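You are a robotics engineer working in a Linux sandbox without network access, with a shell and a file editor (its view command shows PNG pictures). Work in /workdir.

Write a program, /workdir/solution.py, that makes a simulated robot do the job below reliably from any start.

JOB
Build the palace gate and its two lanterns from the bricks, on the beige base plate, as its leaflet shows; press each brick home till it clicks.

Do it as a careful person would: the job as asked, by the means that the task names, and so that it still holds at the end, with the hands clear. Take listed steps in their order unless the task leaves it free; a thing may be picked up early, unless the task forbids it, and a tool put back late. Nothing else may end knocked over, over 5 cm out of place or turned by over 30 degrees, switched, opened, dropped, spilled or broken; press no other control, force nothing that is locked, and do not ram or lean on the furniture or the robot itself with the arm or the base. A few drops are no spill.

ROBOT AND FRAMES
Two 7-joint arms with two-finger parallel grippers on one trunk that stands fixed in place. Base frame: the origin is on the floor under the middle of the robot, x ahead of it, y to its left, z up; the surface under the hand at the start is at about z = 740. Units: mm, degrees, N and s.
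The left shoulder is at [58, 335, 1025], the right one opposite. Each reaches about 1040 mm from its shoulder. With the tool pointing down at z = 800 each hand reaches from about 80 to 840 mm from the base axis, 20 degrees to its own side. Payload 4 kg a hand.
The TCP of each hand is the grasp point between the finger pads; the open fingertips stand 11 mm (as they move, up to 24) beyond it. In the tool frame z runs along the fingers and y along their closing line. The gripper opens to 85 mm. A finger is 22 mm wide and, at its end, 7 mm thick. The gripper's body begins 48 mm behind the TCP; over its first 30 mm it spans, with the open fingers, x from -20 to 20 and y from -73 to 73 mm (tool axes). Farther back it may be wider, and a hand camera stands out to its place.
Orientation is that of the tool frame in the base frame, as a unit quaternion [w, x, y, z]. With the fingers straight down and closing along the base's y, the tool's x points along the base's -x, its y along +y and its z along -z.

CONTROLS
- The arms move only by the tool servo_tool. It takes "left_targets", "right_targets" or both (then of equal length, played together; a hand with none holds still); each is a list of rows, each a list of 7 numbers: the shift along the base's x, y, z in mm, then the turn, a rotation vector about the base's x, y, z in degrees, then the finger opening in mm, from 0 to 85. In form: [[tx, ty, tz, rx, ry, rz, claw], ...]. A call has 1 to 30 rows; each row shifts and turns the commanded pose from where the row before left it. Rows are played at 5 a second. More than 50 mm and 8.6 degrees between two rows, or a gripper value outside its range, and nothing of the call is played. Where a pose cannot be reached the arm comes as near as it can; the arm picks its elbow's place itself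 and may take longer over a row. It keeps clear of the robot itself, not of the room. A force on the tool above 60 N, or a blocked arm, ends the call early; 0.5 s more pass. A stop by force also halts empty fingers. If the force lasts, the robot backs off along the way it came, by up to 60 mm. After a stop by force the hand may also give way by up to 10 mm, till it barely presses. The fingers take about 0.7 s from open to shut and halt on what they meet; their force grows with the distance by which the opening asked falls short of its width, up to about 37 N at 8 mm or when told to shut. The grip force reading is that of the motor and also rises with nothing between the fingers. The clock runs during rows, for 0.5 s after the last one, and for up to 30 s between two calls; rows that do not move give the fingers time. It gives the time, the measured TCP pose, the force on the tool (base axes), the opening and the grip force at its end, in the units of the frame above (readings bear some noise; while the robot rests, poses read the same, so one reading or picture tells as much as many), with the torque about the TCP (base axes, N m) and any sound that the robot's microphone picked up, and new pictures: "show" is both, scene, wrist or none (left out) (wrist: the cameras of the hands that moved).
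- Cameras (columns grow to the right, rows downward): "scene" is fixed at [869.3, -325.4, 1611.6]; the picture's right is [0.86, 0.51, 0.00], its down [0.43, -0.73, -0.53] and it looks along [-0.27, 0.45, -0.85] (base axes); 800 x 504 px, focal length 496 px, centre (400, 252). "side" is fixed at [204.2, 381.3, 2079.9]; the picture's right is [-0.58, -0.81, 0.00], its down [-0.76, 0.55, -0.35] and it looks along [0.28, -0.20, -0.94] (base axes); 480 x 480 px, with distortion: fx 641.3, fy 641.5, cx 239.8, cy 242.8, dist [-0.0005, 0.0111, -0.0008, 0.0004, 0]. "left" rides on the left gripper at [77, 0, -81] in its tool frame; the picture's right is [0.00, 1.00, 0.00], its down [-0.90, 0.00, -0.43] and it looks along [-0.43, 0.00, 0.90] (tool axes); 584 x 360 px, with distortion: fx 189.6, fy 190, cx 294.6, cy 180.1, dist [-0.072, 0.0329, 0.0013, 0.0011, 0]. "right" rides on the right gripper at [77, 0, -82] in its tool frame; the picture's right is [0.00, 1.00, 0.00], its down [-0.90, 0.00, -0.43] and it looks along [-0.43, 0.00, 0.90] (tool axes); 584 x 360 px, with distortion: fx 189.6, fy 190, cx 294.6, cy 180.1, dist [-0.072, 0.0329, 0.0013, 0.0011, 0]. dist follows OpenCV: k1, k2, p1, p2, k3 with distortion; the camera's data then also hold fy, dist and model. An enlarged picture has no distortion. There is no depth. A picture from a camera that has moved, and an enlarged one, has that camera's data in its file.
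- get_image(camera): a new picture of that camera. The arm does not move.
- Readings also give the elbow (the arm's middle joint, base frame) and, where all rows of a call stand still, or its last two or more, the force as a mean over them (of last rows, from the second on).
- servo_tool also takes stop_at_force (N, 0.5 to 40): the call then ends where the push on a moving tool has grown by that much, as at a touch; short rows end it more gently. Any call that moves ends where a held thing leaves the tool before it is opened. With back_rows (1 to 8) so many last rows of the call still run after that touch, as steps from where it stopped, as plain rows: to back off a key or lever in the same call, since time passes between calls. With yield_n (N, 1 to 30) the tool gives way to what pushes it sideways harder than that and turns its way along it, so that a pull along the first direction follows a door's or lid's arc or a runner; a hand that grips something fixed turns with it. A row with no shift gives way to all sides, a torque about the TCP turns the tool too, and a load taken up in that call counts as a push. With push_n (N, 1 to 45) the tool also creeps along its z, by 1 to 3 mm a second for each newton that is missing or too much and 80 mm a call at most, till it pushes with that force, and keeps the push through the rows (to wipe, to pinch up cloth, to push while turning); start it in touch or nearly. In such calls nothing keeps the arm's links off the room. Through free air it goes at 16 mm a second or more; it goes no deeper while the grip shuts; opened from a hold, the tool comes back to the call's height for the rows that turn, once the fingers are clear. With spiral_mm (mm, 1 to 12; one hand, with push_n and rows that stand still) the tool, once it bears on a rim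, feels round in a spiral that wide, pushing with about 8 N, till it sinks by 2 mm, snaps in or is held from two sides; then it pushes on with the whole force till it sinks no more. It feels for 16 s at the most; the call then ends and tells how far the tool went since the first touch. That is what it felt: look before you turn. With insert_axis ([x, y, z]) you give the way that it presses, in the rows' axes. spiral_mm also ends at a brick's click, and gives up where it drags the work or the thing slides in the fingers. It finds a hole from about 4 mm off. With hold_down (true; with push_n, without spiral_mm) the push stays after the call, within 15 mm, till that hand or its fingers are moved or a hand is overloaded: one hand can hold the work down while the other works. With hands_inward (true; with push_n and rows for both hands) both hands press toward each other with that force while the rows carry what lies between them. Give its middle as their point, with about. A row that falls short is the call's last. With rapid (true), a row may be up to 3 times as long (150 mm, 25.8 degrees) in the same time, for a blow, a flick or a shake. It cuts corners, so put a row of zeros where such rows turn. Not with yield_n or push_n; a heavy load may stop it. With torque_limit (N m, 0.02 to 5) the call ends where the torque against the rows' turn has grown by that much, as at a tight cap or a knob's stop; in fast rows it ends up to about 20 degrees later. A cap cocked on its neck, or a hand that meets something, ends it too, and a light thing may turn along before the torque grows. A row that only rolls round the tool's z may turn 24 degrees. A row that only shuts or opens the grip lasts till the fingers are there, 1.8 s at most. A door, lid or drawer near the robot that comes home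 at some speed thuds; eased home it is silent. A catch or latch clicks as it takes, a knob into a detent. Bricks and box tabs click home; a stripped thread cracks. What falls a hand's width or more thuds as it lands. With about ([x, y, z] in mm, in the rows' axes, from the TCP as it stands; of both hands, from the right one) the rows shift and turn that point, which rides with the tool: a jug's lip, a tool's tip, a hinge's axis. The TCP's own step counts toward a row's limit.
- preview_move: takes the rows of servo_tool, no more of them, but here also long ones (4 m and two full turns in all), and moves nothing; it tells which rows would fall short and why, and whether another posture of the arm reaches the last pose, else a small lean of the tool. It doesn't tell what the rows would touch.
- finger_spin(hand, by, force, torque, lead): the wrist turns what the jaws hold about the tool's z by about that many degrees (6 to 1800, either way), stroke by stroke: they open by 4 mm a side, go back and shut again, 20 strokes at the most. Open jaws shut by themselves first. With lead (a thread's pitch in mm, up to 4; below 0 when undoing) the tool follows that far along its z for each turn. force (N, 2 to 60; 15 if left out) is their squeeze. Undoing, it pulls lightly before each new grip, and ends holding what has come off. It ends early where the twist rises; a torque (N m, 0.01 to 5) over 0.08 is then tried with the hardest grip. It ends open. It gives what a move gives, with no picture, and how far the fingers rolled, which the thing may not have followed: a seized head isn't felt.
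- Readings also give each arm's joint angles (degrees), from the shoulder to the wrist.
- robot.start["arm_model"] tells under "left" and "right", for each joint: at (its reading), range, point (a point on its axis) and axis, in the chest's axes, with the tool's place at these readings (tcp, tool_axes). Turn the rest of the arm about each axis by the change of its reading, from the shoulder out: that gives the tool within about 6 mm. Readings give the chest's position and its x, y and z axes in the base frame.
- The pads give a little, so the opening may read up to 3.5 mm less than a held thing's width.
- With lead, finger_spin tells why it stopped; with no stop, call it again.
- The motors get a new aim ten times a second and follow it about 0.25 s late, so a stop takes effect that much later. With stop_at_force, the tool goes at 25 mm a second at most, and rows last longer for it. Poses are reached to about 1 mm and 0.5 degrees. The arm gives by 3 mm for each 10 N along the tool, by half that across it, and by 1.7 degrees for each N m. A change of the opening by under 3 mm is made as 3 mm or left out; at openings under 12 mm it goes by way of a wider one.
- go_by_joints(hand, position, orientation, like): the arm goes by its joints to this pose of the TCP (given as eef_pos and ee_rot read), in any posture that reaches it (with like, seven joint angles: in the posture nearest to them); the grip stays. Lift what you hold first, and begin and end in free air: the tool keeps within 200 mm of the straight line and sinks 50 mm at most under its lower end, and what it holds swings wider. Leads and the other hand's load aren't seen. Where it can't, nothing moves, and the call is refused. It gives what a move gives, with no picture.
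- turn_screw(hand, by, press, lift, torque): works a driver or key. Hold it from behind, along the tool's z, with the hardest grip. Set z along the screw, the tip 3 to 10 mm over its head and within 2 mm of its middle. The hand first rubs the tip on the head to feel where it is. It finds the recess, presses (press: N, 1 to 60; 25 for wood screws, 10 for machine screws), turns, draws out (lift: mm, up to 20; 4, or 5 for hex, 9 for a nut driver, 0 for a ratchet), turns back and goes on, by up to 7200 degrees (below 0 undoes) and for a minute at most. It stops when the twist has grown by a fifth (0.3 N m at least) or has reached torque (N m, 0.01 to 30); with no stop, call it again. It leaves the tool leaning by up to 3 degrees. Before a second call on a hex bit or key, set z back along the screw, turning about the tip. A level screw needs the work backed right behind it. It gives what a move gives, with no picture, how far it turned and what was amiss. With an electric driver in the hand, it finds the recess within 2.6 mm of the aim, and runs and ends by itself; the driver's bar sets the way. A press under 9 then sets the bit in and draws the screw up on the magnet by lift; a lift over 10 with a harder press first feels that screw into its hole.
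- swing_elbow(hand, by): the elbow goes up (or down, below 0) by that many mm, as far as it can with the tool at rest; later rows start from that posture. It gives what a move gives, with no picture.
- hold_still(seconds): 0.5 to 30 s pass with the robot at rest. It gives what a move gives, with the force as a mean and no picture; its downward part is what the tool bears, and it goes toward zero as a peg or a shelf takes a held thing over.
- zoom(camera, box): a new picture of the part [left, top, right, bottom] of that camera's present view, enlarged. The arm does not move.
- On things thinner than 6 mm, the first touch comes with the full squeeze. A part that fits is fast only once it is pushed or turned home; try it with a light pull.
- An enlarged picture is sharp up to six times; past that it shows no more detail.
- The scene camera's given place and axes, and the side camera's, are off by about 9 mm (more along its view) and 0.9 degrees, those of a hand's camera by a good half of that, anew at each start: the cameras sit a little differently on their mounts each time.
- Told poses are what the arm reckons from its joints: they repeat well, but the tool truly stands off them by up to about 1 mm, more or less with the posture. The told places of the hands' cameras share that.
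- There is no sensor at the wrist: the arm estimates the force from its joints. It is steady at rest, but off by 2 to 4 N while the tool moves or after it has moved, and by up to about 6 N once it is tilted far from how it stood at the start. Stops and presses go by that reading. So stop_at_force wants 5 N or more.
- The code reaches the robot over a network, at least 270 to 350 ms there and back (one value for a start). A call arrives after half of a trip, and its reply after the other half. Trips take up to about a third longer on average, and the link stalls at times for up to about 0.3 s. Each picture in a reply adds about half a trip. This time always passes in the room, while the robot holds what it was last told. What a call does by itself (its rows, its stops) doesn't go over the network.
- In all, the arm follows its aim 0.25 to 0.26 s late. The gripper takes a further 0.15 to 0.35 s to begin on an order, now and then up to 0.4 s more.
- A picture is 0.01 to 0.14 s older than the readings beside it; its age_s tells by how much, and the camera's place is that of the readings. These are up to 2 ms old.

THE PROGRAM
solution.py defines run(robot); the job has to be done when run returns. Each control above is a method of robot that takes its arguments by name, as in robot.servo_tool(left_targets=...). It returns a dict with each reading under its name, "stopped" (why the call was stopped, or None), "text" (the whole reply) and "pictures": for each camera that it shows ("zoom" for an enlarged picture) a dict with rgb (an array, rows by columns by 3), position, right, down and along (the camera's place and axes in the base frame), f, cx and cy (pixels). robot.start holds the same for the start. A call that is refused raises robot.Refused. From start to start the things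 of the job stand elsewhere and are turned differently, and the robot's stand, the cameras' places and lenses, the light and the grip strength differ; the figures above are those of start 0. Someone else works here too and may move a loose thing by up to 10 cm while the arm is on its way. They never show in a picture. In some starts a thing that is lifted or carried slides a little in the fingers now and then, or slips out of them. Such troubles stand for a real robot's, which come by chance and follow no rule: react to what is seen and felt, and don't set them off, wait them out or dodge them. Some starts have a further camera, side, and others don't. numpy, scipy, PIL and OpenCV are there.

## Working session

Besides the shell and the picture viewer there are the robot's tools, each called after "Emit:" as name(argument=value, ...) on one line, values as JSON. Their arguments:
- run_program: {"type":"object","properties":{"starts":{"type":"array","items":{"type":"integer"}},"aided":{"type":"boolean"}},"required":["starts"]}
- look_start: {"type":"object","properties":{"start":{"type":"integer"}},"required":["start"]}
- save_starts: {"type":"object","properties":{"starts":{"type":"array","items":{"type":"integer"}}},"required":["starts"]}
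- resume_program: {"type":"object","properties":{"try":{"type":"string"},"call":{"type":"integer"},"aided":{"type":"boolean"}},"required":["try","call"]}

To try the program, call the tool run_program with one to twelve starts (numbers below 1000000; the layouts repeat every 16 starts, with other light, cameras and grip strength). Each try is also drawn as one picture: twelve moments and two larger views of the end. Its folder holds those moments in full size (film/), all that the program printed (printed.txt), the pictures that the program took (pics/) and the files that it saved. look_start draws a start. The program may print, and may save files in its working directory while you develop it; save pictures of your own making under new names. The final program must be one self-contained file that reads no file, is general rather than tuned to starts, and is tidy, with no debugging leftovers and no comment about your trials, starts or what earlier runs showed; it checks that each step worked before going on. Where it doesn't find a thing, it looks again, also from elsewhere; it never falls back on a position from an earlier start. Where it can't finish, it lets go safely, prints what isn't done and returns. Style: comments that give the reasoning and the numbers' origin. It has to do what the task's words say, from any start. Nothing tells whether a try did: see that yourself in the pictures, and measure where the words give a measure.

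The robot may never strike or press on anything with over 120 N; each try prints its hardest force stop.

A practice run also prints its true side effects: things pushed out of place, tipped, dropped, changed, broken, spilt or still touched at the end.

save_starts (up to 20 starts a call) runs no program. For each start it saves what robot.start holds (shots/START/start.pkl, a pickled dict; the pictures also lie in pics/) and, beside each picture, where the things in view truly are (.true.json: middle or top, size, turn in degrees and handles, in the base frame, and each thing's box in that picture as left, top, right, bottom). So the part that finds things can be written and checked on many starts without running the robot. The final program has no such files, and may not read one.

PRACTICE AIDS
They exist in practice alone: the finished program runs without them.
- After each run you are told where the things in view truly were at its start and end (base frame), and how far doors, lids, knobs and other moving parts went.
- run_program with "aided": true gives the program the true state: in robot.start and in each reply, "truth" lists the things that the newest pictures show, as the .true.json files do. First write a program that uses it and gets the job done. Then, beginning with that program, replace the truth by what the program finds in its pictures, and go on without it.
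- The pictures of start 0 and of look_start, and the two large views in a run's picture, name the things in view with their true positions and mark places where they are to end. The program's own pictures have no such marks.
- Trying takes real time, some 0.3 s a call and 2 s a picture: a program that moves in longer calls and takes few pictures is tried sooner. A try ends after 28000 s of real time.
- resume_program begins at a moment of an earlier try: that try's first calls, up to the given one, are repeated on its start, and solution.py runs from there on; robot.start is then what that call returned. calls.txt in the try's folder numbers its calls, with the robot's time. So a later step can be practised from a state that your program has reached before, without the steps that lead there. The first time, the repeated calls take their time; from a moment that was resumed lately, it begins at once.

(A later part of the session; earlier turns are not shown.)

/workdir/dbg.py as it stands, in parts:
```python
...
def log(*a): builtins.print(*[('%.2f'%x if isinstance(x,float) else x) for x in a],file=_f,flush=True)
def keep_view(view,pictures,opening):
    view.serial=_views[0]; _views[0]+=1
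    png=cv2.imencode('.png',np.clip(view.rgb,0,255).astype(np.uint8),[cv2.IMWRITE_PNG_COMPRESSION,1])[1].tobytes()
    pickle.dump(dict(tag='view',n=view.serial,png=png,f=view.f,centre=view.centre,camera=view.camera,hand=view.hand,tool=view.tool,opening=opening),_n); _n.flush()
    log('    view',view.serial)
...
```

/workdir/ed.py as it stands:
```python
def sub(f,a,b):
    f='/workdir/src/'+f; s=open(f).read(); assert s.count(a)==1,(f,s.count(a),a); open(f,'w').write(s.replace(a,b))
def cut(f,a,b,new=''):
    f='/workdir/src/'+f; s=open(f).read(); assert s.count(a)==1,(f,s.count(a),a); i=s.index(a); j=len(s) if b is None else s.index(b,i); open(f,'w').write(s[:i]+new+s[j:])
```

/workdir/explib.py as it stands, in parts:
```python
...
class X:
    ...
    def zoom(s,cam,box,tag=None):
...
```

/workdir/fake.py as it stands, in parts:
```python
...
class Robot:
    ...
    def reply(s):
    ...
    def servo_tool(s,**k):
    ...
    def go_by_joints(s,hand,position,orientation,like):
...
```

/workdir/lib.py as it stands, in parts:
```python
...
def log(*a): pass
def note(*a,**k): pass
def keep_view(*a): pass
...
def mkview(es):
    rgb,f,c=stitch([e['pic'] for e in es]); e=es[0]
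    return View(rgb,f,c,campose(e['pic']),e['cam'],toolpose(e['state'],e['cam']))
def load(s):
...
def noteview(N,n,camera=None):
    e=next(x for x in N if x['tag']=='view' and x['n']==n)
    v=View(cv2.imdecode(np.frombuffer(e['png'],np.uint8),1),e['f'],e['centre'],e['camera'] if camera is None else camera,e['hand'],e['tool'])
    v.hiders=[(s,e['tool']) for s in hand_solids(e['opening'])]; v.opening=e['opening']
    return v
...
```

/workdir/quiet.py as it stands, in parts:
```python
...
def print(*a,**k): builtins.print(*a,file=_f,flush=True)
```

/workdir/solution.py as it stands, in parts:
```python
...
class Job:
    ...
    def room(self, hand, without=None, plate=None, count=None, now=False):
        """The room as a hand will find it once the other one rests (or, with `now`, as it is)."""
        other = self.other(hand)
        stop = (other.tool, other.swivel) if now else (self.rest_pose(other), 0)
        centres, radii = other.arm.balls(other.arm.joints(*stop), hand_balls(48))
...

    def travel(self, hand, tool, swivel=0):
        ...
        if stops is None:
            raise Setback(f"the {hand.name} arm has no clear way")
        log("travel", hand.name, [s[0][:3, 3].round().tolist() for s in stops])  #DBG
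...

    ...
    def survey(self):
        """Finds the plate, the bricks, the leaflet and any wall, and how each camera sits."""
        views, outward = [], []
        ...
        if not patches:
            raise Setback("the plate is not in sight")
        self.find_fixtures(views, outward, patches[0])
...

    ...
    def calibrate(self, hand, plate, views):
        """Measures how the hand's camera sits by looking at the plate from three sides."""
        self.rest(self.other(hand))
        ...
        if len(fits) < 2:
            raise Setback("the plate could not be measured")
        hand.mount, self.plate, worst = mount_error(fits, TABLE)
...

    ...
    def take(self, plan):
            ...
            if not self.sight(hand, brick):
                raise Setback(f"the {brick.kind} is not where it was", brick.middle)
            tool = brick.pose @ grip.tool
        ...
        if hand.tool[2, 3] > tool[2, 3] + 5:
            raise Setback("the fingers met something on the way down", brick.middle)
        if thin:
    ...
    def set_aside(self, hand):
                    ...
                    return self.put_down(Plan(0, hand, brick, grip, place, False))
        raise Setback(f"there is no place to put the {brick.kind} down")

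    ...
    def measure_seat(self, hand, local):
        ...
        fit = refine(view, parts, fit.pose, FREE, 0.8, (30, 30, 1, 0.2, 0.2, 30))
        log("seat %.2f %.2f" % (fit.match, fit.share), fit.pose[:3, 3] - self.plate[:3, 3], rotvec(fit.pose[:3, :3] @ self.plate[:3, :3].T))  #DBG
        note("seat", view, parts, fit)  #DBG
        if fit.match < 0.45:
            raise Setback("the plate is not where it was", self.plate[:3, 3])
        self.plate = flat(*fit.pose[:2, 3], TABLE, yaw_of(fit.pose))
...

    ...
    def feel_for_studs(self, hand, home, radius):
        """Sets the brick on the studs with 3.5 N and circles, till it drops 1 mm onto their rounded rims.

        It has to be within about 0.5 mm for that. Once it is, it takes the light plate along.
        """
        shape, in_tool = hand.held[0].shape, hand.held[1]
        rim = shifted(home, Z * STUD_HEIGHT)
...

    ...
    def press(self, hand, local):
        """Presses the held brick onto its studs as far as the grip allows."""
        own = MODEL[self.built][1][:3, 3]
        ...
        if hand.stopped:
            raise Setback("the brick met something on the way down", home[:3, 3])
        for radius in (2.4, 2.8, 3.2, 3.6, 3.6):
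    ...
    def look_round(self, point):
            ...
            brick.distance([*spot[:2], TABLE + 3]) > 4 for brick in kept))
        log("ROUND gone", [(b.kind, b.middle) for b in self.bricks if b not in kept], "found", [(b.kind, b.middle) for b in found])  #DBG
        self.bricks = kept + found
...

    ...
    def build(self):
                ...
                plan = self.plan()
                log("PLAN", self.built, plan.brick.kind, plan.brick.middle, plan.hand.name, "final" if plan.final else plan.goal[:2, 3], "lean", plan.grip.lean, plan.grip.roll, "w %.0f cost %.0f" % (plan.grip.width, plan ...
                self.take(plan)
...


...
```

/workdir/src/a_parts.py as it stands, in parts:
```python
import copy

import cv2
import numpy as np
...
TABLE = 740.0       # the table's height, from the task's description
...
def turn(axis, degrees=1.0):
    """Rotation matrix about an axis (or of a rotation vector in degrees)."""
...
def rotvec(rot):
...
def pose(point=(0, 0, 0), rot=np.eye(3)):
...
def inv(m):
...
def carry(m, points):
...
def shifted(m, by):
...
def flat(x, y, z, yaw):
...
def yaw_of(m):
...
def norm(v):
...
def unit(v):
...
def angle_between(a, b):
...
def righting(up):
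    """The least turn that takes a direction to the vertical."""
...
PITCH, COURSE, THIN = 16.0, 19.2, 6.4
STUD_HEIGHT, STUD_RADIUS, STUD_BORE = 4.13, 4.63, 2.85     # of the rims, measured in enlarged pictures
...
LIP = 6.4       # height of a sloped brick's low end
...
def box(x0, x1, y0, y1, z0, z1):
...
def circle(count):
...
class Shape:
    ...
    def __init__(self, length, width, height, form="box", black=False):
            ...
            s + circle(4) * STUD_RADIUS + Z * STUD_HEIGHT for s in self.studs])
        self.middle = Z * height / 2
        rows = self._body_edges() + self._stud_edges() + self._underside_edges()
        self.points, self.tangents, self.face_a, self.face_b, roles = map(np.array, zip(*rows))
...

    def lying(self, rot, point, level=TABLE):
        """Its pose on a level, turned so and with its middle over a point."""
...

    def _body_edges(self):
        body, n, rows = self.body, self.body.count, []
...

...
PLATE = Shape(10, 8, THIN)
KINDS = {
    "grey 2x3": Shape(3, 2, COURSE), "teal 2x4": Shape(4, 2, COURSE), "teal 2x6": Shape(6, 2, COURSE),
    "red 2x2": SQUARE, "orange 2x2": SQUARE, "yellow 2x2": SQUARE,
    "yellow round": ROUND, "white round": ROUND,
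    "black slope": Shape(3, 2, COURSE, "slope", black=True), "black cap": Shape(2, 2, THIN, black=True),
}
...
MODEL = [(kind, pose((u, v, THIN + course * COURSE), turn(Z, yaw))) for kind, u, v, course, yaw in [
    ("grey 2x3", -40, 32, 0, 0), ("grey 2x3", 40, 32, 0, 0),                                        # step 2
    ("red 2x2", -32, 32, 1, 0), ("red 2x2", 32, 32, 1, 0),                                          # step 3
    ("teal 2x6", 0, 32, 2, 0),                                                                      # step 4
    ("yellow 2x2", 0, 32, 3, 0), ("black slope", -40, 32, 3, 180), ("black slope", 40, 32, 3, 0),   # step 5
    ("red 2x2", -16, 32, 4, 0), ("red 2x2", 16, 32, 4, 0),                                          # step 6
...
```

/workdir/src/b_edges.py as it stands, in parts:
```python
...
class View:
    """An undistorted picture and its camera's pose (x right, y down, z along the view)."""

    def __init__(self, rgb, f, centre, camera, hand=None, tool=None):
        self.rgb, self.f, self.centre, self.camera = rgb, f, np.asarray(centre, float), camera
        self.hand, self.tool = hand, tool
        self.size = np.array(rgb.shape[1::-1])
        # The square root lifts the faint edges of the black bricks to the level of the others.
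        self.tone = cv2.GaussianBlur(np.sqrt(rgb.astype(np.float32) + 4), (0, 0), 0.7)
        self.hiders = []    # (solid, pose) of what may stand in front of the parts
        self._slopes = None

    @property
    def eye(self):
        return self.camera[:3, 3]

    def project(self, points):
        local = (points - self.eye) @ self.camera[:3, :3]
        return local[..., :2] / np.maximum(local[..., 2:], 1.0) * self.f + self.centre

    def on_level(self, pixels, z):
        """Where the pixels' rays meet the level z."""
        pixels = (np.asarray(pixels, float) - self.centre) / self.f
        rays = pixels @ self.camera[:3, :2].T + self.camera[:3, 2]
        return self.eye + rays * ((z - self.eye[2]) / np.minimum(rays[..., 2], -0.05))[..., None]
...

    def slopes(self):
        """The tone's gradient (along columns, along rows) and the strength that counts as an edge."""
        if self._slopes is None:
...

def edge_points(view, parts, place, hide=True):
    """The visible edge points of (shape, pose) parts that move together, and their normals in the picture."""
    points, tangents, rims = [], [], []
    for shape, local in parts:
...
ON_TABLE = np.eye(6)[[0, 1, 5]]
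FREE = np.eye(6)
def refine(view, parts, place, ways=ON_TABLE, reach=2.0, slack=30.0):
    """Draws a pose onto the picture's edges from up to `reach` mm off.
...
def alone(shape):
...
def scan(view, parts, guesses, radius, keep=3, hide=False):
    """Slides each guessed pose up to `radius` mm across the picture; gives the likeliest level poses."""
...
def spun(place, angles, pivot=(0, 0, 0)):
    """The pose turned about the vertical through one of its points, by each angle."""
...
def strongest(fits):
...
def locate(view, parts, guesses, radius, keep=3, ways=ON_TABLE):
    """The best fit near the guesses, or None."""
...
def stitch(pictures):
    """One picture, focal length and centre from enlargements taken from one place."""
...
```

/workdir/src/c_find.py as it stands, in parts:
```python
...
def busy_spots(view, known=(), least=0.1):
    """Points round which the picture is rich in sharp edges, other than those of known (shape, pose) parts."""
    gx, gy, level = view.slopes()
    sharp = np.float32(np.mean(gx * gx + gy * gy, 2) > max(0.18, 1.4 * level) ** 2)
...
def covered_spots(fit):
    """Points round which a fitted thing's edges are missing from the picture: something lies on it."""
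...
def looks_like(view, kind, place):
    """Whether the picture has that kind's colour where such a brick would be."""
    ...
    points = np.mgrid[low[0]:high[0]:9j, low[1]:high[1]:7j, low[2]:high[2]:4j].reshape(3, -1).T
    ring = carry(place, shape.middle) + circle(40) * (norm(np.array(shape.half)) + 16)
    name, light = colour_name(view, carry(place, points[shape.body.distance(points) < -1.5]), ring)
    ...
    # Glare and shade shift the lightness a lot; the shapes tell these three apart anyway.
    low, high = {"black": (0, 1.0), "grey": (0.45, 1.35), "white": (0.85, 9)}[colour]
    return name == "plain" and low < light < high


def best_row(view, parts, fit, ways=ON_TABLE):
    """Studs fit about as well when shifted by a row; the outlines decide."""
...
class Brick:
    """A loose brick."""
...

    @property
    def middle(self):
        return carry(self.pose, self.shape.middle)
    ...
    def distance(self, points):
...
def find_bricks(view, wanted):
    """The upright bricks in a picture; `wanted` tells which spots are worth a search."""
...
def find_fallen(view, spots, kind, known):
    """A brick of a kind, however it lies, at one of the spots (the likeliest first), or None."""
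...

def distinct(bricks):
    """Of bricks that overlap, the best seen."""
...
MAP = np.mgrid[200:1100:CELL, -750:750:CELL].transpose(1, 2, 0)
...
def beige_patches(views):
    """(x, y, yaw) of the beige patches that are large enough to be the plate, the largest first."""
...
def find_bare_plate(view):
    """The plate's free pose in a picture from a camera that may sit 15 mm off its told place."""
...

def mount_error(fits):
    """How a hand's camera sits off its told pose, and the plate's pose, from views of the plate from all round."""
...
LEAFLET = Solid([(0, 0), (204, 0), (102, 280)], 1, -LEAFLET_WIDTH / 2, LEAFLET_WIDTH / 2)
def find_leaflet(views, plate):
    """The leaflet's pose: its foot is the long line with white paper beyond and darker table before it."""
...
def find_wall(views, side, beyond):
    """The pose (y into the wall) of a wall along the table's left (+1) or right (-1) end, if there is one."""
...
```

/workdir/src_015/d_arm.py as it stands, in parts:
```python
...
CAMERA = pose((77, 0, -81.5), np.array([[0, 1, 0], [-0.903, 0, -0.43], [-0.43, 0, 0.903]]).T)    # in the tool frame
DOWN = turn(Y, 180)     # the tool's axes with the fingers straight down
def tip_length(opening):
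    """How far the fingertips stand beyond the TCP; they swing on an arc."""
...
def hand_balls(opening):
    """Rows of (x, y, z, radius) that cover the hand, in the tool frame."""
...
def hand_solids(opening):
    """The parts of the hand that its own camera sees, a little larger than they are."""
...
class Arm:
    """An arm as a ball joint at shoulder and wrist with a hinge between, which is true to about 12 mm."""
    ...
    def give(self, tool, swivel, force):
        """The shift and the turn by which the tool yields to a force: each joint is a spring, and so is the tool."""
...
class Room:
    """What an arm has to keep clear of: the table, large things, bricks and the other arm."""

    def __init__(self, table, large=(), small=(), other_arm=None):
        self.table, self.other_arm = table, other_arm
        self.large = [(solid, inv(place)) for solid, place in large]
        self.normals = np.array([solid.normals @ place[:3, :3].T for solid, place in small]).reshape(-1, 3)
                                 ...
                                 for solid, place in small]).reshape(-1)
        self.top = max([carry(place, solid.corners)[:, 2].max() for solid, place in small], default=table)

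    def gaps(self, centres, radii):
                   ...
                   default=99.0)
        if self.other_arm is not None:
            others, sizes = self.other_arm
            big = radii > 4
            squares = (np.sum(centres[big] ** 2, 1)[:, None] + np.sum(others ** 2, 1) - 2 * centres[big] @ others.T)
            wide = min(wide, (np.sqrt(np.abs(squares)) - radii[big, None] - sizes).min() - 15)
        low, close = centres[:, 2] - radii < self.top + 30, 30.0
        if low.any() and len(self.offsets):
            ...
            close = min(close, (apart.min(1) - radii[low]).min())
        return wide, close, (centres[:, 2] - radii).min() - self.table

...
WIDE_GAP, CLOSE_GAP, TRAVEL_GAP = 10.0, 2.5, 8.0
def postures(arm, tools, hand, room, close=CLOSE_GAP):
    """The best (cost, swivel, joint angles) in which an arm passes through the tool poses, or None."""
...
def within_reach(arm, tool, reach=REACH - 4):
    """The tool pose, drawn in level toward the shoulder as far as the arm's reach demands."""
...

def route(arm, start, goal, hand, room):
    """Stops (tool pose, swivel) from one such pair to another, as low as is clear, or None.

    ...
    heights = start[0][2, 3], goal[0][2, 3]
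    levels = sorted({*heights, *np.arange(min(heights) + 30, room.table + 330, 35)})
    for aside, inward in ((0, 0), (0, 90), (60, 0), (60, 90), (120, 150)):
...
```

```bash
cd /workdir && cat > src/e_plan.py <<'E'


# ------------------------------------------------------------------ choosing grips

HOVER = 38.0        # lift that takes fingertips and a held brick 14 mm over the bricks that lie about
SEAT_HOVER = 30.0
WIDEST = 69.0       # leaves the open fingers 8 mm a side


class Grip:
    """A way to hold a brick; `tool` is the tool's pose, and all directions are, in the brick's frame.

    The fingers close along `across` and point along `down`, a little past the brick's middle. Their
    tips stay `lowest` over its lowest point while `up` points upward, and while `release` does.
    """

    def __init__(self, shape, across, down, up, release, lowest, cost, along=0.0, roll=0.0):
        extent = shape.hull @ across
        self.width, self.release, self.lowest = np.ptp(extent), release, lowest
        self.opening = self.width + 16
        self.cost = cost + 0.6 * abs(along) + 2 * abs(roll) + 8 * (abs(self.width - 32) > 4)
        square = np.column_stack([np.cross(across, down), across, down])
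        rolled = turn(np.cross(across, up), roll)
        axes = rolled @ square
        tips = shape.middle + X * along + axes[:, 2] * min(8, 0.4 * np.ptp(shape.body.corners @ down))
        if shape.form == "slope":
            tips += Z * (LIP - COURSE) / 2 if self.width > 40 else -X * 8     # by its low end, or by its full height
        tips += across * (extent.min() + self.width / 2 - shape.middle @ across - (tips - shape.middle) @ across * (not roll))
        for way in (up, release, up):
            dip = 11 * abs(axes[:, 0] @ way) + (self.opening / 2 + 7) * abs(axes[:, 1] @ way)
            rise = way - across * (way @ across)
            tips += rise * max((shape.hull @ way).min() + lowest + dip - tips @ way, 0) / (rise @ way)
        self.tool = pose(tips - axes[:, 2] * tip_length(self.width), axes)
        # Shutting, the fingers turn the brick square to them and centre it.
        self.in_tool = inv(self.tool) @ pose(shape.middle, rolled) @ pose(-shape.middle)
        self.in_tool[1, 3] = -extent.min() - self.width / 2
        self.hover = max(HOVER, (shape.hull @ up).max() - tips @ up + 14)
        faces = shape.hull[extent < extent.min() + 0.5], shape.hull[extent > extent.max() - 0.5]
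        self.firm = all((face.mean(0) - tips) @ down < 4 for face in faces)

    def holding(self, in_tool=None):
        """The same grip once it holds the brick: at this pose in the tool frame, or as meant."""
        grip = copy.copy(self)
        grip.in_tool = self.in_tool if in_tool is None else in_tool
        grip.tool = inv(grip.in_tool)
        return grip

    def lift(self, place):
        """The way up from a brick at this pose to the hover, along the faces of the fingers."""
        across = (place @ self.tool)[:3, 1]
        return unit(Z - across * across[2]) * self.hover


def lean_cost(lean):
    return 0.5 * abs(lean) + 0.02 * lean ** 2


def closing_lines(shape, step):
    """The directions along which the fingers meet two faces; on a round brick, every `step` degrees."""
    lines = [turn(Z, yaw) @ Y for yaw in range(0, 360, step if shape.form == "round" else 90)]
    return [line for line in lines + [Z, -Z] * (shape.form == "box") if np.ptp(shape.hull @ line) < WIDEST]


def building_grips(kind, on_plate):
    """Grips across two studs' width, with the hand leaning about the closing line if reach needs it."""
    shape = KINDS[kind]
    # The fingertips stay clear of the plate's studs, or of the brick below.
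    lowest = 1.2 if shape.height < COURSE else STUD_HEIGHT + 2.2 if on_plate else 4.0
    grips = [Grip(shape, line, turn(line, lean) @ -Z, Z, Z, lowest, lean_cost(lean) + 3 * (np.abs(line).max() < 0.9))
             for line in closing_lines(shape, 45) if abs(np.ptp(shape.hull @ line) - 32) < 1
             for lean in (0, 5, -5, 10, -10, 15, -15, 20, -20, 26, -26)]
    return sorted(grips, key=lambda grip: grip.cost)


def turns_left(shape, rest):
    """How often a brick that rests so has to be laid on its next face before it stands."""
    too_long = abs(rest[1]) > 0.9 and 2 * shape.half[0] > WIDEST     # to be turned about its length
    return 0 if rest[2] > 0.9 else 2 if rest[2] < -0.5 or too_long else 1


def tipping_angle(shape, rest, side):
    """How far a brick that rests so may lean away from `side` and still fall back."""
    heights, centre = shape.hull @ rest, shape.middle + Z * 1.5     # the studs and the closed top weigh
    base = shape.hull[heights < heights.min() + 0.5]
    return np.degrees(np.arctan2(((centre - base) @ side).max(), centre @ rest - heights.min()))


def fetching_grips(shape, up, standing):
    """Grips that bring a brick to a better place; if it lies, they turn it onto its next face where they can."""
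    low = shape.height < COURSE or shape.form == "slope"
    heights = (1.2 if low else 2.5,) if standing else (2.5, 3.5, 4.5, 8, 13)
    spare = shape.half[0] / 2 - 7
    grips = []
    for line in closing_lines(shape, 15):
        level = unit(up - line * (up @ line))
        for rest in shape.rests if abs(line @ up) < 0.6 else ():
            angle = angle_between(level, rest)
            gain = turns_left(shape, shape.rest_near(up)) - turns_left(shape, rest)
            if abs(rest @ line) > 0.01 or angle > (120 if gain > 0 else 45) or gain < 0:
                continue
            # The hand cannot lean far enough for a whole quarter turn; the brick falls the last bit by itself.
            if angle > 50:
                tipping = tipping_angle(shape, rest, unit(level - rest * (level @ rest)))
                angle -= min(0.55 * tipping, 25, angle - 50)
            angle *= np.sign(np.cross(level, rest) @ line)
            alongs = (0, -spare, spare) if standing and spare > 4.5 and shape.form == "box" and abs(line[1]) > 0.9 else (0,)
            grips += [Grip(shape, line, turn(line, angle / 2 + lean) @ -level, up, turn(line, angle) @ level, lowest,
                           lean_cost(lean) + 0.7 * (lowest - heights[0]) + 60 * turns_left(shape, rest), along, roll)
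                      for lean in (0, 8, -8, 16, -16, 24, -24, 32, -32) for lowest in heights for along in alongs
                      for roll in ((0, 10, -10, 20, -20) if standing else (0,))]

    def clears_table(grip):
        balls = hand_balls(grip.opening)
        heights = carry(inv(grip.in_tool), balls[:, :3]) @ grip.release - balls[:, 3]
        return heights.min() > (shape.hull @ grip.release).min() + 1

    return sorted((grip for grip in grips if grip.firm and clears_table(grip)), key=lambda grip: grip.cost)


def brick_balls(shape, in_tool):
    low, high = shape.bounds.corners.min(0), shape.bounds.corners.max(0)
    points = np.stack(np.meshgrid(*(np.linspace(a, b, int((b - a) / 16) + 2) for a, b in zip(low, high))), -1)
    points = carry(in_tool, points.reshape(-1, 3))
    return np.column_stack([points, np.zeros(len(points))])


def can_take(arm, place, grip, room, close=CLOSE_GAP):
    """The posture in which a brick at this pose can be taken or let go, or None."""
    tools = [shifted(place @ grip.tool, grip.lift(place) * share) for share in (0, 0.5, 1)]
    return postures(arm, tools, hand_balls(grip.opening), room, close)


def can_seat(arm, seat, grip, room):
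    tools = [shifted(seat @ grip.tool, Z * height) for height in (0, SEAT_HOVER)]
    return postures(arm, tools, hand_balls(grip.width + 8), room, 1.0)


def symmetric(shape, place):
    return [place @ flat(0, 0, 0, yaw) for yaw in range(0, 360, shape.symmetry)]
E
python3 - <<'E'
from ed import *
sub('e_plan.py','''        tips = shape.middle + X * along + axes[:, 2] * min(8, 0.4 * np.ptp(shape.body.corners @ down))
        if shape.form == "slope":
            tips += Z * (LIP - COURSE) / 2 if self.width > 40 else -X * 8     # by its low end, or by its full height
        tips += across * (extent.min() + self.width / 2 - shape.middle @ across - (tips - shape.middle) @ across * (not roll))
''','''        tips = shape.middle + X * along + across * (extent.min() + self.width / 2 - shape.middle @ across)
        if shape.form == "slope":
            tips += Z * (LIP - COURSE) / 2 if self.width > 40 else -X * 8     # by its low end, or by its full height
        tips += axes[:, 2] * min(8, 0.4 * np.ptp(shape.body.corners @ down))
''')
sub('e_plan.py','''        square = np.column_stack([np.cross(across, down), across, down])
        rolled = turn(np.cross(across, up), roll)
        axes = rolled @ square
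''','''        rolled = turn(np.cross(across, up), roll)
        axes = rolled @ np.column_stack([np.cross(across, down), across, down])
''')
sub('a_parts.py','''    def _body_edges(self):''','''    def rest_near(self, up):
        return max(self.rests, key=lambda rest: rest @ up)

    def settled(self, place):
        """The pose in which it comes to lie on the table from one near a rest."""
        rot = place[:3, :3]
        return self.lying(righting(rot @ self.rest_near(rot[2])) @ rot, carry(place, self.middle))

    def _body_edges(self):''')
E
cat > tg.py <<'E'
from lib import *
for kind in ('red 2x2','teal 2x6','teal 2x4','white round','black slope','black cap'):
    sh=KINDS[kind]
    for up in sh.rests if sh.form!='round' else sh.rests[:2]+sh.rests[-1:]:
        t=time.time(); G=fetching_grips(sh,up,up[2]>.9); dt=time.time()-t
        g=G[0]; b=[x for x in G if x.cost<g.cost+45]
        l1=lambda g,u: np.degrees(np.arctan2(g.tool[:3,0]@u,-g.tool[:3,2]@u))
        print(kind,up,len(G),len(b),'%.1fs'%dt,'cost %.0f w %.0f'%(g.cost,g.width),'to',sh.rest_near(g.release),'short %.0f'%angle_between(g.release,sh.rest_near(g.release)),'leans %.0f %.0f'%(l1(g,up),l1(g,g.release)),'range %.0f %.0f'%(min(l1(x,up) for x in b),max(l1(x,up) for x in b)),'mid',carry(g.in_tool,sh.middle),'hover %.0f'%g.hover)
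    g=building_grips(kind,False); print('   build',len(g),g[0].in_tool[:3,3],g[-1].in_tool[:3,3])
E
python3 tg.py
```

```text
red 2x2 [0. 0. 1.] 116 100 0.0s cost 0 w 32 to [0. 0. 1.] short 0 leans 0 0 range -32 32 mid [ 0.    0.   16.22] hover 38
red 2x2 [1. 0. 0.] 252 72 0.0s cost 0 w 32 to [0. 0. 1.] short 25 leans -32 32 range -64 64 mid [-0.    0.   15.32] hover 38
red 2x2 [0. 1. 0.] 252 72 0.0s cost 0 w 32 to [0. 0. 1.] short 25 leans -32 32 range -64 64 mid [-0.    0.   15.32] hover 38
red 2x2 [-1.  0.  0.] 252 72 0.0s cost 0 w 32 to [0. 0. 1.] short 25 leans 32 -32 range -64 64 mid [ 0.    0.   15.32] hover 38
red 2x2 [-0. -1.  0.] 252 72 0.0s cost 0 w 32 to [0. 0. 1.] short 25 leans 32 -32 range -64 64 mid [ 0.    0.   15.32] hover 38
red 2x2 [-0. -0. -1.] 436 256 0.1s cost 60 w 32 to [1. 0. 0.] short 15 leans -38 38 range -70 70 mid [ 1.11  0.   16.76] hover 38
   build 44 [ 0.    0.   27.32] [ 7.02  0.   29.71]
teal 2x6 [0. 0. 1.] 178 110 0.0s cost 0 w 32 to [0. 0. 1.] short 0 leans 0 0 range -32 32 mid [ 0.    0.   16.22] hover 38
teal 2x6 [1. 0. 0.] 260 80 0.0s cost 0 w 32 to [0. 0. 1.] short 25 leans -32 32 range -64 64 mid [-0.    0.   15.32] hover 69
teal 2x6 [0. 1. 0.] 260 170 0.0s cost 68 w 23 to [1. 0. 0.] short 10 leans -40 40 range -72 72 mid [-0.   -2.06 15.81] hover 38
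teal 2x6 [-1.  0.  0.] 260 80 0.0s cost 0 w 32 to [0. 0. 1.] short 25 leans 32 -32 range -64 64 mid [ 0.    0.   15.32] hover 69
teal 2x6 [-0. -1.  0.] 260 170 0.0s cost 68 w 23 to [1. 0. 0.] short 10 leans 40 -40 range -72 72 mid [ 0.   -2.06 15.81] hover 38
teal 2x6 [-0. -0. -1.] 250 160 0.0s cost 60 w 32 to [1. 0. 0.] short 5 leans -42 42 range -74 74 mid [ 1.41  0.   16.86] hover 38
   build 22 [ 0.    0.   27.32] [ 7.02  0.   29.71]
teal 2x4 [0. 0. 1.] 244 164 0.1s cost 0 w 32 to [0. 0. 1.] short 0 leans 0 0 range -32 32 mid [ 0.    0.   16.22] hover 38
teal 2x4 [1. 0. 0.] 260 80 0.0s cost 0 w 32 to [0. 0. 1.] short 25 leans -32 32 range -64 64 mid [-0.    0.   15.32] hover 53
teal 2x4 [0. 1. 0.] 251 71 0.0s cost 8 w 64 to [0. 0. 1.] short 25 leans -32 32 range -64 64 mid [0.   0.   9.62] hover 38
teal 2x4 [-1.  0.  0.] 260 80 0.0s cost 0 w 32 to [0. 0. 1.] short 25 leans 32 -32 range -64 64 mid [ 0.    0.   15.32] hover 53
teal 2x4 [-0. -1.  0.] 251 71 0.0s cost 8 w 64 to [0. 0. 1.] short 25 leans 32 -32 range -64 64 mid [0.   0.   9.62] hover 38
teal 2x4 [-0. -0. -1.] 458 260 0.1s cost 60 w 32 to [1. 0. 0.] short 8 leans -41 41 range -73 73 mid [ 1.33  0.   16.84] hover 38
   build 22 [ 0.    0.   27.32] [ 7.02  0.   29.71]
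white round [0. 0. 1.] 760 600 0.2s cost 0 w 32 to [0. 0. 1.] short 0 leans 0 0 range -32 32 mid [ 0.    0.   16.22] hover 38
white round [1. 0. 0.] 484 246 0.1s cost 0 w 32 to [0. 0. 1.] short 25 leans -32 32 range -65 65 mid [-0.    0.   15.32] hover 38
white round [-0. -0. -1.] 2616 1560 0.5s cost 60 w 32 to [1. 0. 0.] short 15 leans -38 38 range -70 70 mid [ 1.11  0.   16.76] hover 38
   build 88 [ 0.    0.   27.32] [ 7.02  0.   29.7 ]
black slope [0. 0. 1.] 92 68 0.0s cost 0 w 32 to [0. 0. 1.] short 0 leans 0 0 range -32 32 mid [-8.    0.   15.64] hover 38
black slope [1. 0. 0.] 170 80 0.0s cost 0 w 32 to [0. 0. 1.] short 25 leans -32 32 range -64 64 mid [-4.3   0.    8.57] hover 53
black slope [0. 1. 0.] 157 67 0.0s cost 8 w 48 to [0. 0. 1.] short 25 leans -32 32 range -64 64 mid [ 2.42  0.   14.34] hover 38
black slope [-0. -1. -0.] 157 67 0.0s cost 8 w 48 to [0. 0. 1.] short 25 leans 32 -32 range -64 64 mid [-2.42  0.   14.34] hover 38
black slope [-0.43  0.   -0.9 ] 131 49 0.0s cost 60 w 32 to [1. 0. 0.] short 10 leans -53 53 range -85 85 mid [11.17  0.   14.93] hover 38
   build 22 [-8.    0.   27.32] [14.21  0.   26.2 ]
black cap [0. 0. 1.] 44 44 0.0s cost 0 w 32 to [0. 0. 1.] short 0 leans 0 0 range -32 32 mid [ 0.    0.   21.32] hover 38
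black cap [1. 0. 0.] 247 67 0.0s cost 0 w 32 to [0. 0. 1.] short 25 leans -32 32 range -64 64 mid [-2.98  0.   20.  ] hover 38
black cap [0. 1. 0.] 247 67 0.0s cost 0 w 32 to [0. 0. 1.] short 25 leans -32 32 range -64 64 mid [-2.98  0.   20.  ] hover 38
black cap [-1.  0.  0.] 247 67 0.0s cost 0 w 32 to [0. 0. 1.] short 25 leans 32 -32 range -64 64 mid [ 2.98  0.   20.  ] hover 38
black cap [-0. -1.  0.] 247 67 0.0s cost 0 w 32 to [0. 0. 1.] short 25 leans 32 -32 range -64 64 mid [ 2.98  0.   20.  ] hover 38
black cap [-0. -0. -1.] 332 188 0.1s cost 60 w 32 to [1. 0. 0.] short 3 leans -43 43 range -75 75 mid [ 5.86  0.   21.53] hover 38
   build 44 [ 0.    0.   24.52] [ 5.74  0.   27.22]
```

```bash
cd /workdir && cat > src/g_job.py <<'E'


# ------------------------------------------------------------------ what is known of the table

WALL = box(-2000, 2000, 0, 500, -1000, 1500)


class Scene:
    """The plate, the bricks and what else the arms must mind; and the moves that only look at them."""

    def __init__(self, robot):
        self.hands = [Hand(robot, "left"), Hand(robot, "right")]
        self.plate = None       # the plate's pose, turned the way that the model is built
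        self.built = 0          # how many of the model's bricks are home
        self.bricks = []        # the loose ones
        self.fixtures = []      # (solid, pose) of the leaflet and of walls
        self.ground = None      # outline within which there is certainly table
        self.looks = 0

    def assembly(self, count=0):
        """(shape, pose on the plate) of the plate and what is built, or will be once `count` bricks are."""
        return alone(PLATE) + [(KINDS[kind], local) for kind, local in MODEL[:max(count, self.built)]]

    def known(self, without=None, count=0):
        """(shape, pose) of the plate and the bricks on and off it."""
        parts = [] if self.plate is None else [(shape, self.plate @ local) for shape, local in self.assembly(count)]
        return parts + [(brick.shape, brick.pose) for brick in self.bricks if brick is not without]

    def missing(self):
        """The kinds of which the model needs more than are known."""
        have = self.bricks + [hand.held for hand in self.hands if hand.held]
        return list(Counter(kind for kind, _ in MODEL[self.built:]) - Counter(brick.kind for brick in have))

    def other(self, hand):
        return self.hands[hand is self.hands[0]]

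    # -------------------------------------------------------------- getting about

    def room(self, hand, without=None, count=0, now=False):
        """The room as a hand will find it once the other one rests (or, with `now`, as it is)."""
        other = self.other(hand)
        stop = (other.tool, other.swivel) if now else (other.rest_pose, 0)
        centres, radii = other.arm.balls(other.arm.joints(*stop), hand_balls(48))
        small = [(shape.bounds, place) for shape, place in self.known(without, count)]
        return Room(self.fixtures, small, (centres[radii > 4], radii[radii > 4]))

    def travel(self, hand, tool, swivel=0, floor=0):
        stops = route(hand.arm, (hand.tool, hand.swivel), (tool, swivel), hand.balls(),
                      self.room(hand, now=True), floor)
        if stops is None:
            raise Setback(f"the {hand.name} arm has no clear way")
        log("travel", hand.name, [s[0][:3, 3].round().tolist() for s in stops])  #DBG
        hand.follow(stops)

    def rest(self, hand):
        if not hand.parked:
            self.travel(hand, hand.rest_pose)
            hand.parked = True

    def viewpoint(self, hand, point, height, headings, slant=0.17):
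        """A (tool pose, swivel) from which the camera sees a point between its foot and the fingers, or None.

        Headings turn the hand from its camera facing the shoulder; `slant` is the tangent of the ray to the point.
        """
        room, shoulder = self.room(hand), hand.arm.shoulder
        bearing = np.degrees(np.arctan2(point[1] - shoulder[1], point[0] - shoulder[0]))
        for back, higher in ((0, 0), (40, 0), (0, 60), (80, 0), (40, 110), (130, 0)):
            for heading in headings:
                axes = turn(Z, bearing + heading * hand.arm.side) @ DOWN
                spot = point + Z * (height + higher)
                spot -= axes[:, 0] * (CAMERA[0, 3] - slant * (height + higher - CAMERA[2, 3]))
                spot -= back * unit((spot - shoulder * (1, 0.5, 1)) * (1, 1, 0))
                tool = within_reach(hand.arm, pose(spot, axes), 705)
                found = postures(hand.arm, [tool], np.vstack([hand_balls(85), hand.balls()]), room, 20)
                if found and found[0] < 6:
                    return tool, found[1]
        return None

    # -------------------------------------------------------------- the first look round

    def survey(self, ahead):
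        """Finds the plate, the bricks, the leaflet and any wall, and how each camera sits."""
        views, outward = [], []
        for hand, offsets in zip(self.hands, ((-193, 47), (-53, -293))):
            hand.mount, side = np.eye(4), hand.arm.side
            # Two views a hand cover the table's width; the outer one keeps the elbow near its shoulder's plane.
            for offset in offsets:
                y = hand.arm.shoulder[1] + side * offset
                self.travel(hand, pose((ahead, y, TABLE + 260), turn(Z, 90 * side) @ DOWN))
                views.append(hand.look_wide())
                if offset == max(offsets):
                    outward.append(hand.look([[130, 110, 460, 313]]))
        patches = beige_patches(views)
        if not patches:
            raise Setback("the plate is not in sight")
        self.find_fixtures(views, outward, patches[0])
        for hand in self.hands[::-1]:
            self.calibrate(hand, np.array([*patches[0][:2], TABLE]), [view for view in views if view.hand == hand.name])
            for view in views + outward:
                if view.hand == hand.name:
                    view.camera = view.camera @ hand.mount
        self.find_fixtures(views, outward, self.plate[:2, 3])
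        self.bricks = distinct([brick for view in views for brick in find_bricks(view, self.is_bare_table)])
        corners = [brick.middle for brick in self.bricks] + list(carry(self.plate, PLATE.body.corners))
        self.ground = cv2.convexHull(np.float32([corner[:2] for corner in corners]))
        log("survey", self.plate[:2, 3], yaw_of(self.plate), [(p[:2, 3], yaw_of(p)) for _, p in self.fixtures], len(self.bricks), self.missing())  #DBG

    def find_fixtures(self, views, outward, plate):
        leaflet = find_leaflet(views, plate)
        self.fixtures = [(LEAFLET, leaflet)] if leaflet is not None else []
        for hand, view in zip(self.hands, outward):
            wall = find_wall([view], hand.arm.side, abs(hand.arm.shoulder[1]) + 70)
            if wall is not None:
                self.fixtures.append((WALL, wall))

    def calibrate(self, hand, point, views):
        """Measures how the hand's camera sits by looking at the plate from three sides."""
        self.rest(self.other(hand))
        fits = []
        for headings, height in (((280, 260, 300), 150), ((190, 170, 210), 125), ((90, 110, 70), 150),
                                 ((235, 145), 175), ((50, 310), 175)):
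            stop = self.viewpoint(hand, point, height, headings) if len(fits) < 3 else None
            if stop:
                self.travel(hand, *stop)
                fits += filter(None, [find_bare_plate(hand.look_at(point + circle(12) * 100, least=1.7))])
        if len(fits) < 2:
            raise Setback("the plate could not be measured")
        mount, plate = mount_error(fits)
        # The far views add the long base that shows how the camera is turned about the tool's axis.
        for view in views:
            fit = refine(view, alone(PLATE), view.camera @ inv(view.camera @ mount) @ plate, FREE, 3.0)
            fit = refine(view, alone(PLATE), fit.pose, FREE, 1.0)
            if fit.share > 0.5 and fit.match > 0.6:
                fits.append(fit)
        hand.mount, self.plate = mount_error(fits)
        log("mount", hand.name, hand.mount[:3, 3], rotvec(hand.mount[:3, :3]), self.plate[:2, 3], yaw_of(self.plate), [round(f.match, 2) for f in fits])  #DBG

    def is_in_the_open(self, spot):
        """Whether a spot lies before the robot's stand, and not in the leaflet or a wall."""
        point = np.array([*spot[:2], TABLE + 3])
        return spot[0] > 250 and all(solid.distance(carry(inv(place), point)) > -5 for solid, place in self.fixtures)

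    def is_bare_table(self, spot):
        point = np.array([*spot[:2], TABLE + 3])
        solids = self.fixtures + [(shape.body, place) for shape, place in self.known()]
        return spot[0] > 250 and all(solid.distance(carry(inv(place), point)) > 3 for solid, place in solids)

    # -------------------------------------------------------------- looking again

    def next_headings(self):
        """Each look comes from another side than the one before."""
        self.looks += 1
        return np.roll((180, 270, 90, 225, 135, 300, 60), -self.looks)

    def search(self, point):
        """Looks round a point and, while a brick is missing, from another side and on over the whole table."""
        sweep = sorted((np.array([x, y, TABLE]) for x in (450, 700) for y in (-220, 90, 400)),
                       key=lambda spot: norm(spot - point))
        for spot in [point, point, self.plate[:3, 3], *sweep]:
            self.look_round(np.array([*spot[:2], TABLE]))
            if not self.missing():
                return

    def look_round(self, point):
        """Looks at the table round a point and puts right what is known of the plate and the bricks."""
        hand = min(self.hands, key=lambda hand: (
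            not hand.held, norm(hand.arm.shoulder[:2] - point[:2]) + 100 * hand.parked))
        self.rest(self.other(hand))
        stop = self.viewpoint(hand, point, 220, self.next_headings())
        if stop is None:
            return
        self.travel(hand, *stop, floor=TABLE + 220)     # over the finished gate, wherever it is
        if not hand.held:
            hand.set_opening(85)
        view = hand.look_wide().behind(hand.load())
        plate = find_assembly(view.behind(self.known()[self.built + 1:]), self.assembly(), self.plate)
        note("round", view, self.assembly(), plate, plate=self.plate, point=point, bricks=[(b.kind, b.pose) for b in self.bricks], missing=self.missing(), fixtures=[p for _, p in self.fixtures])  #DBG
        if plate.match > 0.45 and plate.share > 0.25:
            self.plate = flat(*plate.pose[:2, 3], TABLE, yaw_of(plate.pose))
        for brick in list(self.bricks):
            fit = refine(view.behind(self.known(brick)), alone(brick.shape), brick.pose, ON_TABLE, 3.0)
            if fit.share > 0.7 and fit.match < 0.35:
                log("ROUND gone", brick.kind, brick.middle, fit.match)  #DBG
                self.bricks.remove(brick)
        known = self.known()
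        found = [brick for brick in find_bricks(view.behind(known), self.is_bare_table) if brick.quality > 0.62]
        self.bricks += found
        log("ROUND plate %.2f %.2f" % (plate.match, plate.share), self.plate[:2, 3], "found", [(b.kind, b.middle, b.quality) for b in found], "missing", self.missing())  #DBG
        for kind in self.missing():
            known = self.known()
            spots = [spot for spot in [*busy_spots(view, known, 0.07), *covered_spots(plate)] if self.is_in_the_open(spot)]
            far = find_fallen(view.behind(known), sorted(spots, key=lambda spot: norm(spot - point)), kind, known)
            log("FALLEN", kind, far and (carry(far.pose, KINDS[kind].middle), far.pose[2, :3], far.match, far.evidence))  #DBG
            note("far", view, alone(KINDS[kind]), far)  #DBG
            if far:
                self.look_closely(hand, kind, far)

    def look_closely(self, hand, kind, far):
        """Lists a brick that a far view promised, if a near and slanting one bears it out."""
        shape, known = KINDS[kind], self.known()
        middle = carry(far.pose, shape.middle)
        stop = self.viewpoint(hand, middle, 100, self.next_headings(), 0.4)
        if stop is None:
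            return
        self.travel(hand, *stop)
        view = hand.look_at(middle + circle(8) * (shape.radius + 30)).behind(known + hand.load())
        parts = alone(shape)
        guided = locate(view, parts, spun(far.pose, (-6, 0, 6), shape.middle), 10)
        fits = [settle(view, shape, fit, known) for fit in (guided, find_fallen(view, [middle], kind, known)) if fit]
        near = max((fit for fit in fits if fit.match > 0.5 and looks_like(view, kind, fit.pose)), default=None,
                   key=lambda fit: fit.evidence + refine(far.view, parts, fit.pose, FREE[:3]).evidence)
        log("NEAR", kind, [(carry(f.pose, shape.middle), f.pose[2, :3], f.match, f.evidence, f is near) for f in fits])  #DBG
        note("near", view, parts, near)  #DBG
        if near:
            self.bricks.append(Brick(kind, near.pose))

    def sight(self, hand, brick):
        """Measures a brick from the hand's hover over it."""
        shape, parts, known = brick.shape, alone(brick.shape), self.known(brick)
        view = hand.look_at(brick.middle + circle(8) * (shape.radius + 22)).behind(known)
        fit = locate(view, parts, spun(brick.pose, range(-9, 10, 3), shape.middle), 11)
        if fit and len(shape.studs) > 4:
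            fit = best_row(view, parts, fit)
        if fit and (not brick.standing or fit.match < 0.55):
            fit = settle(view, shape, fit, known)
        log("sight", brick.kind, fit and ("%.2f" % fit.match, fit.pose[:3, 3] - brick.pose[:3, 3], rotvec(fit.pose[:3, :3] @ brick.pose[:3, :3].T)))  #DBG
        note("sight", view, parts, fit)  #DBG
        if not fit or fit.match < 0.45 or not looks_like(view, brick.kind, fit.pose):
            self.bricks.remove(brick)
            raise Setback(f"the {brick.kind} is not where it was", brick.middle)
        brick.pose = fit.pose

    def measure_plate(self, hand, local, cover):
        """A view of a seat on the plate, and the plate's pose in that camera's eyes; `cover` hides part of it."""
        corners = PLATE.body.corners
        view = hand.look_at(np.vstack([carry(self.plate, corners), carry(self.plate @ local, corners * 0.3)]), least=1.8)
        fit = fit_assembly(view.behind(cover), self.assembly(), spun(self.plate, (-2, -1, 0, 1, 2)), 7)
        log("seat %.2f %.2f" % (fit.match, fit.share), fit.pose[:3, 3] - self.plate[:3, 3], rotvec(fit.pose[:3, :3] @ self.plate[:3, :3].T))  #DBG
        note("seat", view, self.assembly(), fit)  #DBG
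        if fit.match < 0.45:
            raise Setback("the plate is not where it was", self.plate[:3, 3])
        self.plate = flat(*fit.pose[:2, 3], TABLE, yaw_of(fit.pose))
        return view, fit.pose

    def inspect(self, hand):
        """How far the model's next brick stands over its seat; None if it is not seen there."""
        kind, local = MODEL[self.built]
        parts = alone(KINDS[kind])
        view, plate = self.measure_plate(hand, local, [(KINDS[kind], self.plate @ local)])
        view, seat = view.behind(self.known()[1:]), plate @ local
        fit = strongest(refine(view, parts, shifted(seat, Z * gap), FREE[[2]], 1.0) for gap in (0, 2, 4))
        tilted = refine(view, parts, fit.pose, FREE[2:5], 1.0); log("INSPECT", self.built, kind, "%.2f gap %.2f" % (fit.match, fit.pose[2, 3] - seat[2, 3]), rotvec(tilted.pose[:3, :3] @ seat[:3, :3].T), looks_like(view, kind, fit.pose))  #DBG
        note("inspect", view, parts, fit)  #DBG
        return fit.pose[2, 3] - seat[2, 3] if fit.match > 0.42 and looks_like(view, kind, fit.pose) else None


# ------------------------------------------------------------------ planning

class Plan:
    """Take `brick` with `hand` by `grip`, and bring it to `goal`: its seat if `final`, else a place on the table."""

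    def __init__(self, cost, hand, brick, grip, goal, final):
        self.cost, self.hand, self.brick, self.grip, self.goal, self.final = cost, hand, brick, grip, goal, final


def cheapest(plans):
    return min(filter(None, plans), key=lambda plan: plan.cost, default=None)


class Planner:
    """Chooses brick, hand and grip. Costs count about a second each, or a risk that is worth as much."""

    def __init__(self, scene):
        self.scene, self.hands = scene, scene.hands
        self.failures = 0       # since the last brick went home
        self.dice = np.random.default_rng(0)

    def whim(self):
        """A random cost, so that what keeps failing is not tried the same way for ever."""
        return self.dice.uniform(0, 8 * max(self.failures - 1, 0))

    def orient_plate(self):
        """Takes the bare plate the way round in which the model is easier to reach."""
        scene, efforts = self.scene, []
        plates = symmetric(PLATE, scene.plate)
        for scene.plate in plates:
            efforts.append(sum(min([way[0] for way in self.seatings(index)], default=300) for index in range(len(MODEL))))
        scene.plate = plates[np.argmin(efforts)]

    def seatings(self, index, without=None):
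        """The ways (cost, hand, grip) to press a brick of the model home, the cheapest first."""
        kind, local = MODEL[index]
        grips, ways = building_grips(kind, local[2, 3] < COURSE), []
        for hand in self.hands:
            room = self.scene.room(hand, without, index)
            ways += [(grip.cost + found[0], hand, grip) for grip in grips
                     for found in [can_seat(hand.arm, self.scene.plate @ local, grip, room)] if found]
        return sorted(ways, key=lambda way: way[0])

    def seatings_for(self, brick):
        uses = [index for index in range(self.scene.built, len(MODEL)) if MODEL[index][0] == brick.kind]
        return self.seatings(uses[0], brick) if uses else []

    def errand(self, hand, take, bring):
        """The cost of the way between two tool poses: changing hands, the distance and the joints' turns."""
        now, take_at, bring_at = (hand.arm.joints(*stop) for stop in ((hand.tool, hand.swivel), (take, 0), (bring, 0)))
        return (3 * hand.parked + 0.01 * norm((take - bring)[:3, 3])
                + 0.025 * np.abs(take_at - bring_at).max() + 0.01 * np.abs(take_at - now).max())

    def plan(self):
        """The next errand: a fallen brick first, then the model's next one, else a brick that is in its way."""
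        scene = self.scene
        kind, local = MODEL[scene.built]
        wanted = [brick for brick in scene.bricks if brick.kind == kind]
        for bricks in [[brick] for brick in scene.bricks if not brick.standing] + [wanted]:
            ways = {brick: self.seatings_for(brick) for brick in bricks}
            best = cheapest(self.plan_seat(brick, ways[brick]) for brick in bricks
                            if brick.kind == kind and brick.up[2] > 0.85)
            # Setting a brick down and taking it anew costs about 22.
            if best is None or best.cost > ways[best.brick][0][0] + 22:
                best = cheapest([best] + [self.plan_relay(brick, ways[brick]) for brick in bricks
                                          if ways[brick] or not brick.standing])
            if best:
                return best
        if not wanted:
            raise Setback(f"no loose {kind} is in sight", scene.plate[:3, 3])
        points = np.array([carry(scene.plate, local[:3, 3])] + [brick.middle for brick in wanted])
        nearness = {brick: brick.distance(points).min() + self.whim() for brick in scene.bricks}
        for brick in sorted(scene.bricks, key=nearness.get):
            best = 0 < nearness[brick] < 60 and self.plan_relay(brick, self.seatings_for(brick))
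            if best:
                return best
        raise Setback(f"there is no way to bring a {kind} to its place", points[-1])

    def plan_seat(self, brick, seatings):
        """The best one grip that takes a brick and presses it home, or None."""
        seat = self.scene.plate @ MODEL[self.scene.built][1]
        rooms = {hand: self.scene.room(hand, brick) for hand in self.hands}
        best = None
        for cost, hand, grip in seatings:
            for spin in symmetric(brick.shape, np.eye(4)) if best is None or cost < best.cost else ():
                # The brick keeps its frame; the grip and the seat are turned instead.
                turned = grip.holding(grip.in_tool @ inv(spin))
                found = can_take(hand.arm, brick.pose, turned, rooms[hand])
                if found:
                    total = cost + found[0] + self.errand(hand, brick.pose @ turned.tool, seat @ grip.tool) + self.whim()
                    best = cheapest([best, Plan(total, hand, brick, turned, seat @ inv(spin), True)])
        return best

    def free_spots(self, brick):
        """(cost, point) on the table with room round it, 45 mm apart; the nearest to the brick's way first."""
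        scene = self.scene
        spots = MAP[::7, ::7].reshape(-1, 2)
        spots = spots[[cv2.pointPolygonTest(scene.ground, (float(x), float(y)), True) > 15 for x, y in spots]]
        points = np.column_stack([spots, np.full(len(spots), TABLE + 3)])
        solids = [(shape.body, place) for shape, place in scene.known(brick)] + scene.fixtures
        room = np.min([solid.distance(carry(inv(place), points)) for solid, place in solids], 0) - brick.shape.radius
        cost = 0.012 * (norm(points - brick.middle) + norm(points - scene.plate[:3, 3])) + 0.25 * np.maximum(35 - room, 0)
        kept = []
        for i in np.argsort(cost):
            if room[i] > 12 and all(norm(points[i] - point) > 45 for _, point in kept):
                kept.append((cost[i], points[i]))
        return kept

    def plan_relay(self, brick, seatings):
        """The best grip that only sets a brick down where, and so that, a better one can take it; or None."""
        shape = brick.shape
        rooms = {hand: self.scene.room(hand, brick) for hand in self.hands}
        takes = []
        for grip in fetching_grips(shape, brick.up, brick.standing):
            if takes and grip.cost > min(take[0] for take in takes) + 8:
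                break
            takes += [(grip.cost + found[0] + self.whim(), hand, grip) for hand in self.hands
                      for found in [can_take(hand.arm, brick.pose, grip, rooms[hand])] if found]
        best = None
        for cost, hand, grip in sorted(takes, key=lambda take: take[0])[:4]:
            held, rest = grip.holding(), shape.rest_near(grip.release)
            onward = seatings[:6] if rest[2] > 0.9 else [
                (0.2 * next_grip.cost, next_hand, next_grip)
                for next_grip in fetching_grips(shape, rest, False)[:12] for next_hand in self.hands]
            for count, (spot_cost, spot) in enumerate(self.free_spots(brick)):
                if best and count > 8:
                    break
                for yaw in range(0, 360, 30):
                    place = shape.lying(turn(Z, yaw) @ righting(grip.release), spot)
                    found = can_take(hand.arm, place, held, rooms[hand])
                    then = found and next((next_cost + way[0] for next_cost, next_hand, next_grip in onward for way in [
                        can_take(next_hand.arm, shape.settled(place), next_grip, rooms[next_hand])] if way),
                        None if onward else 0)
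                    if then is not None:
                        total = 14 + spot_cost + then + 0.5 * (
                            cost + found[0] + self.errand(hand, brick.pose @ grip.tool, place @ held.tool))
                        best = cheapest([best, Plan(total, hand, brick, grip, place, False)])
        return best

    def plan_aside(self, hand):
        """The nearest place at which a hand can let go of what it holds."""
        brick, room = hand.held, self.scene.room(hand)
        brick.pose = hand.tool @ hand.grip.in_tool
        for _, spot in self.free_spots(brick):
            plans = [Plan(self.errand(hand, hand.tool, place @ hand.grip.tool) + found[0], hand, brick, hand.grip, place, False)
                     for yaw in range(0, 360, 45)
                     for place in [brick.shape.lying(turn(Z, yaw) @ righting(hand.grip.release), spot)]
                     for found in [can_take(hand.arm, place, hand.grip, room)] if found]
            if plans:
                return cheapest(plans)
        raise Setback(f"there is no place to put the {brick.kind} down")


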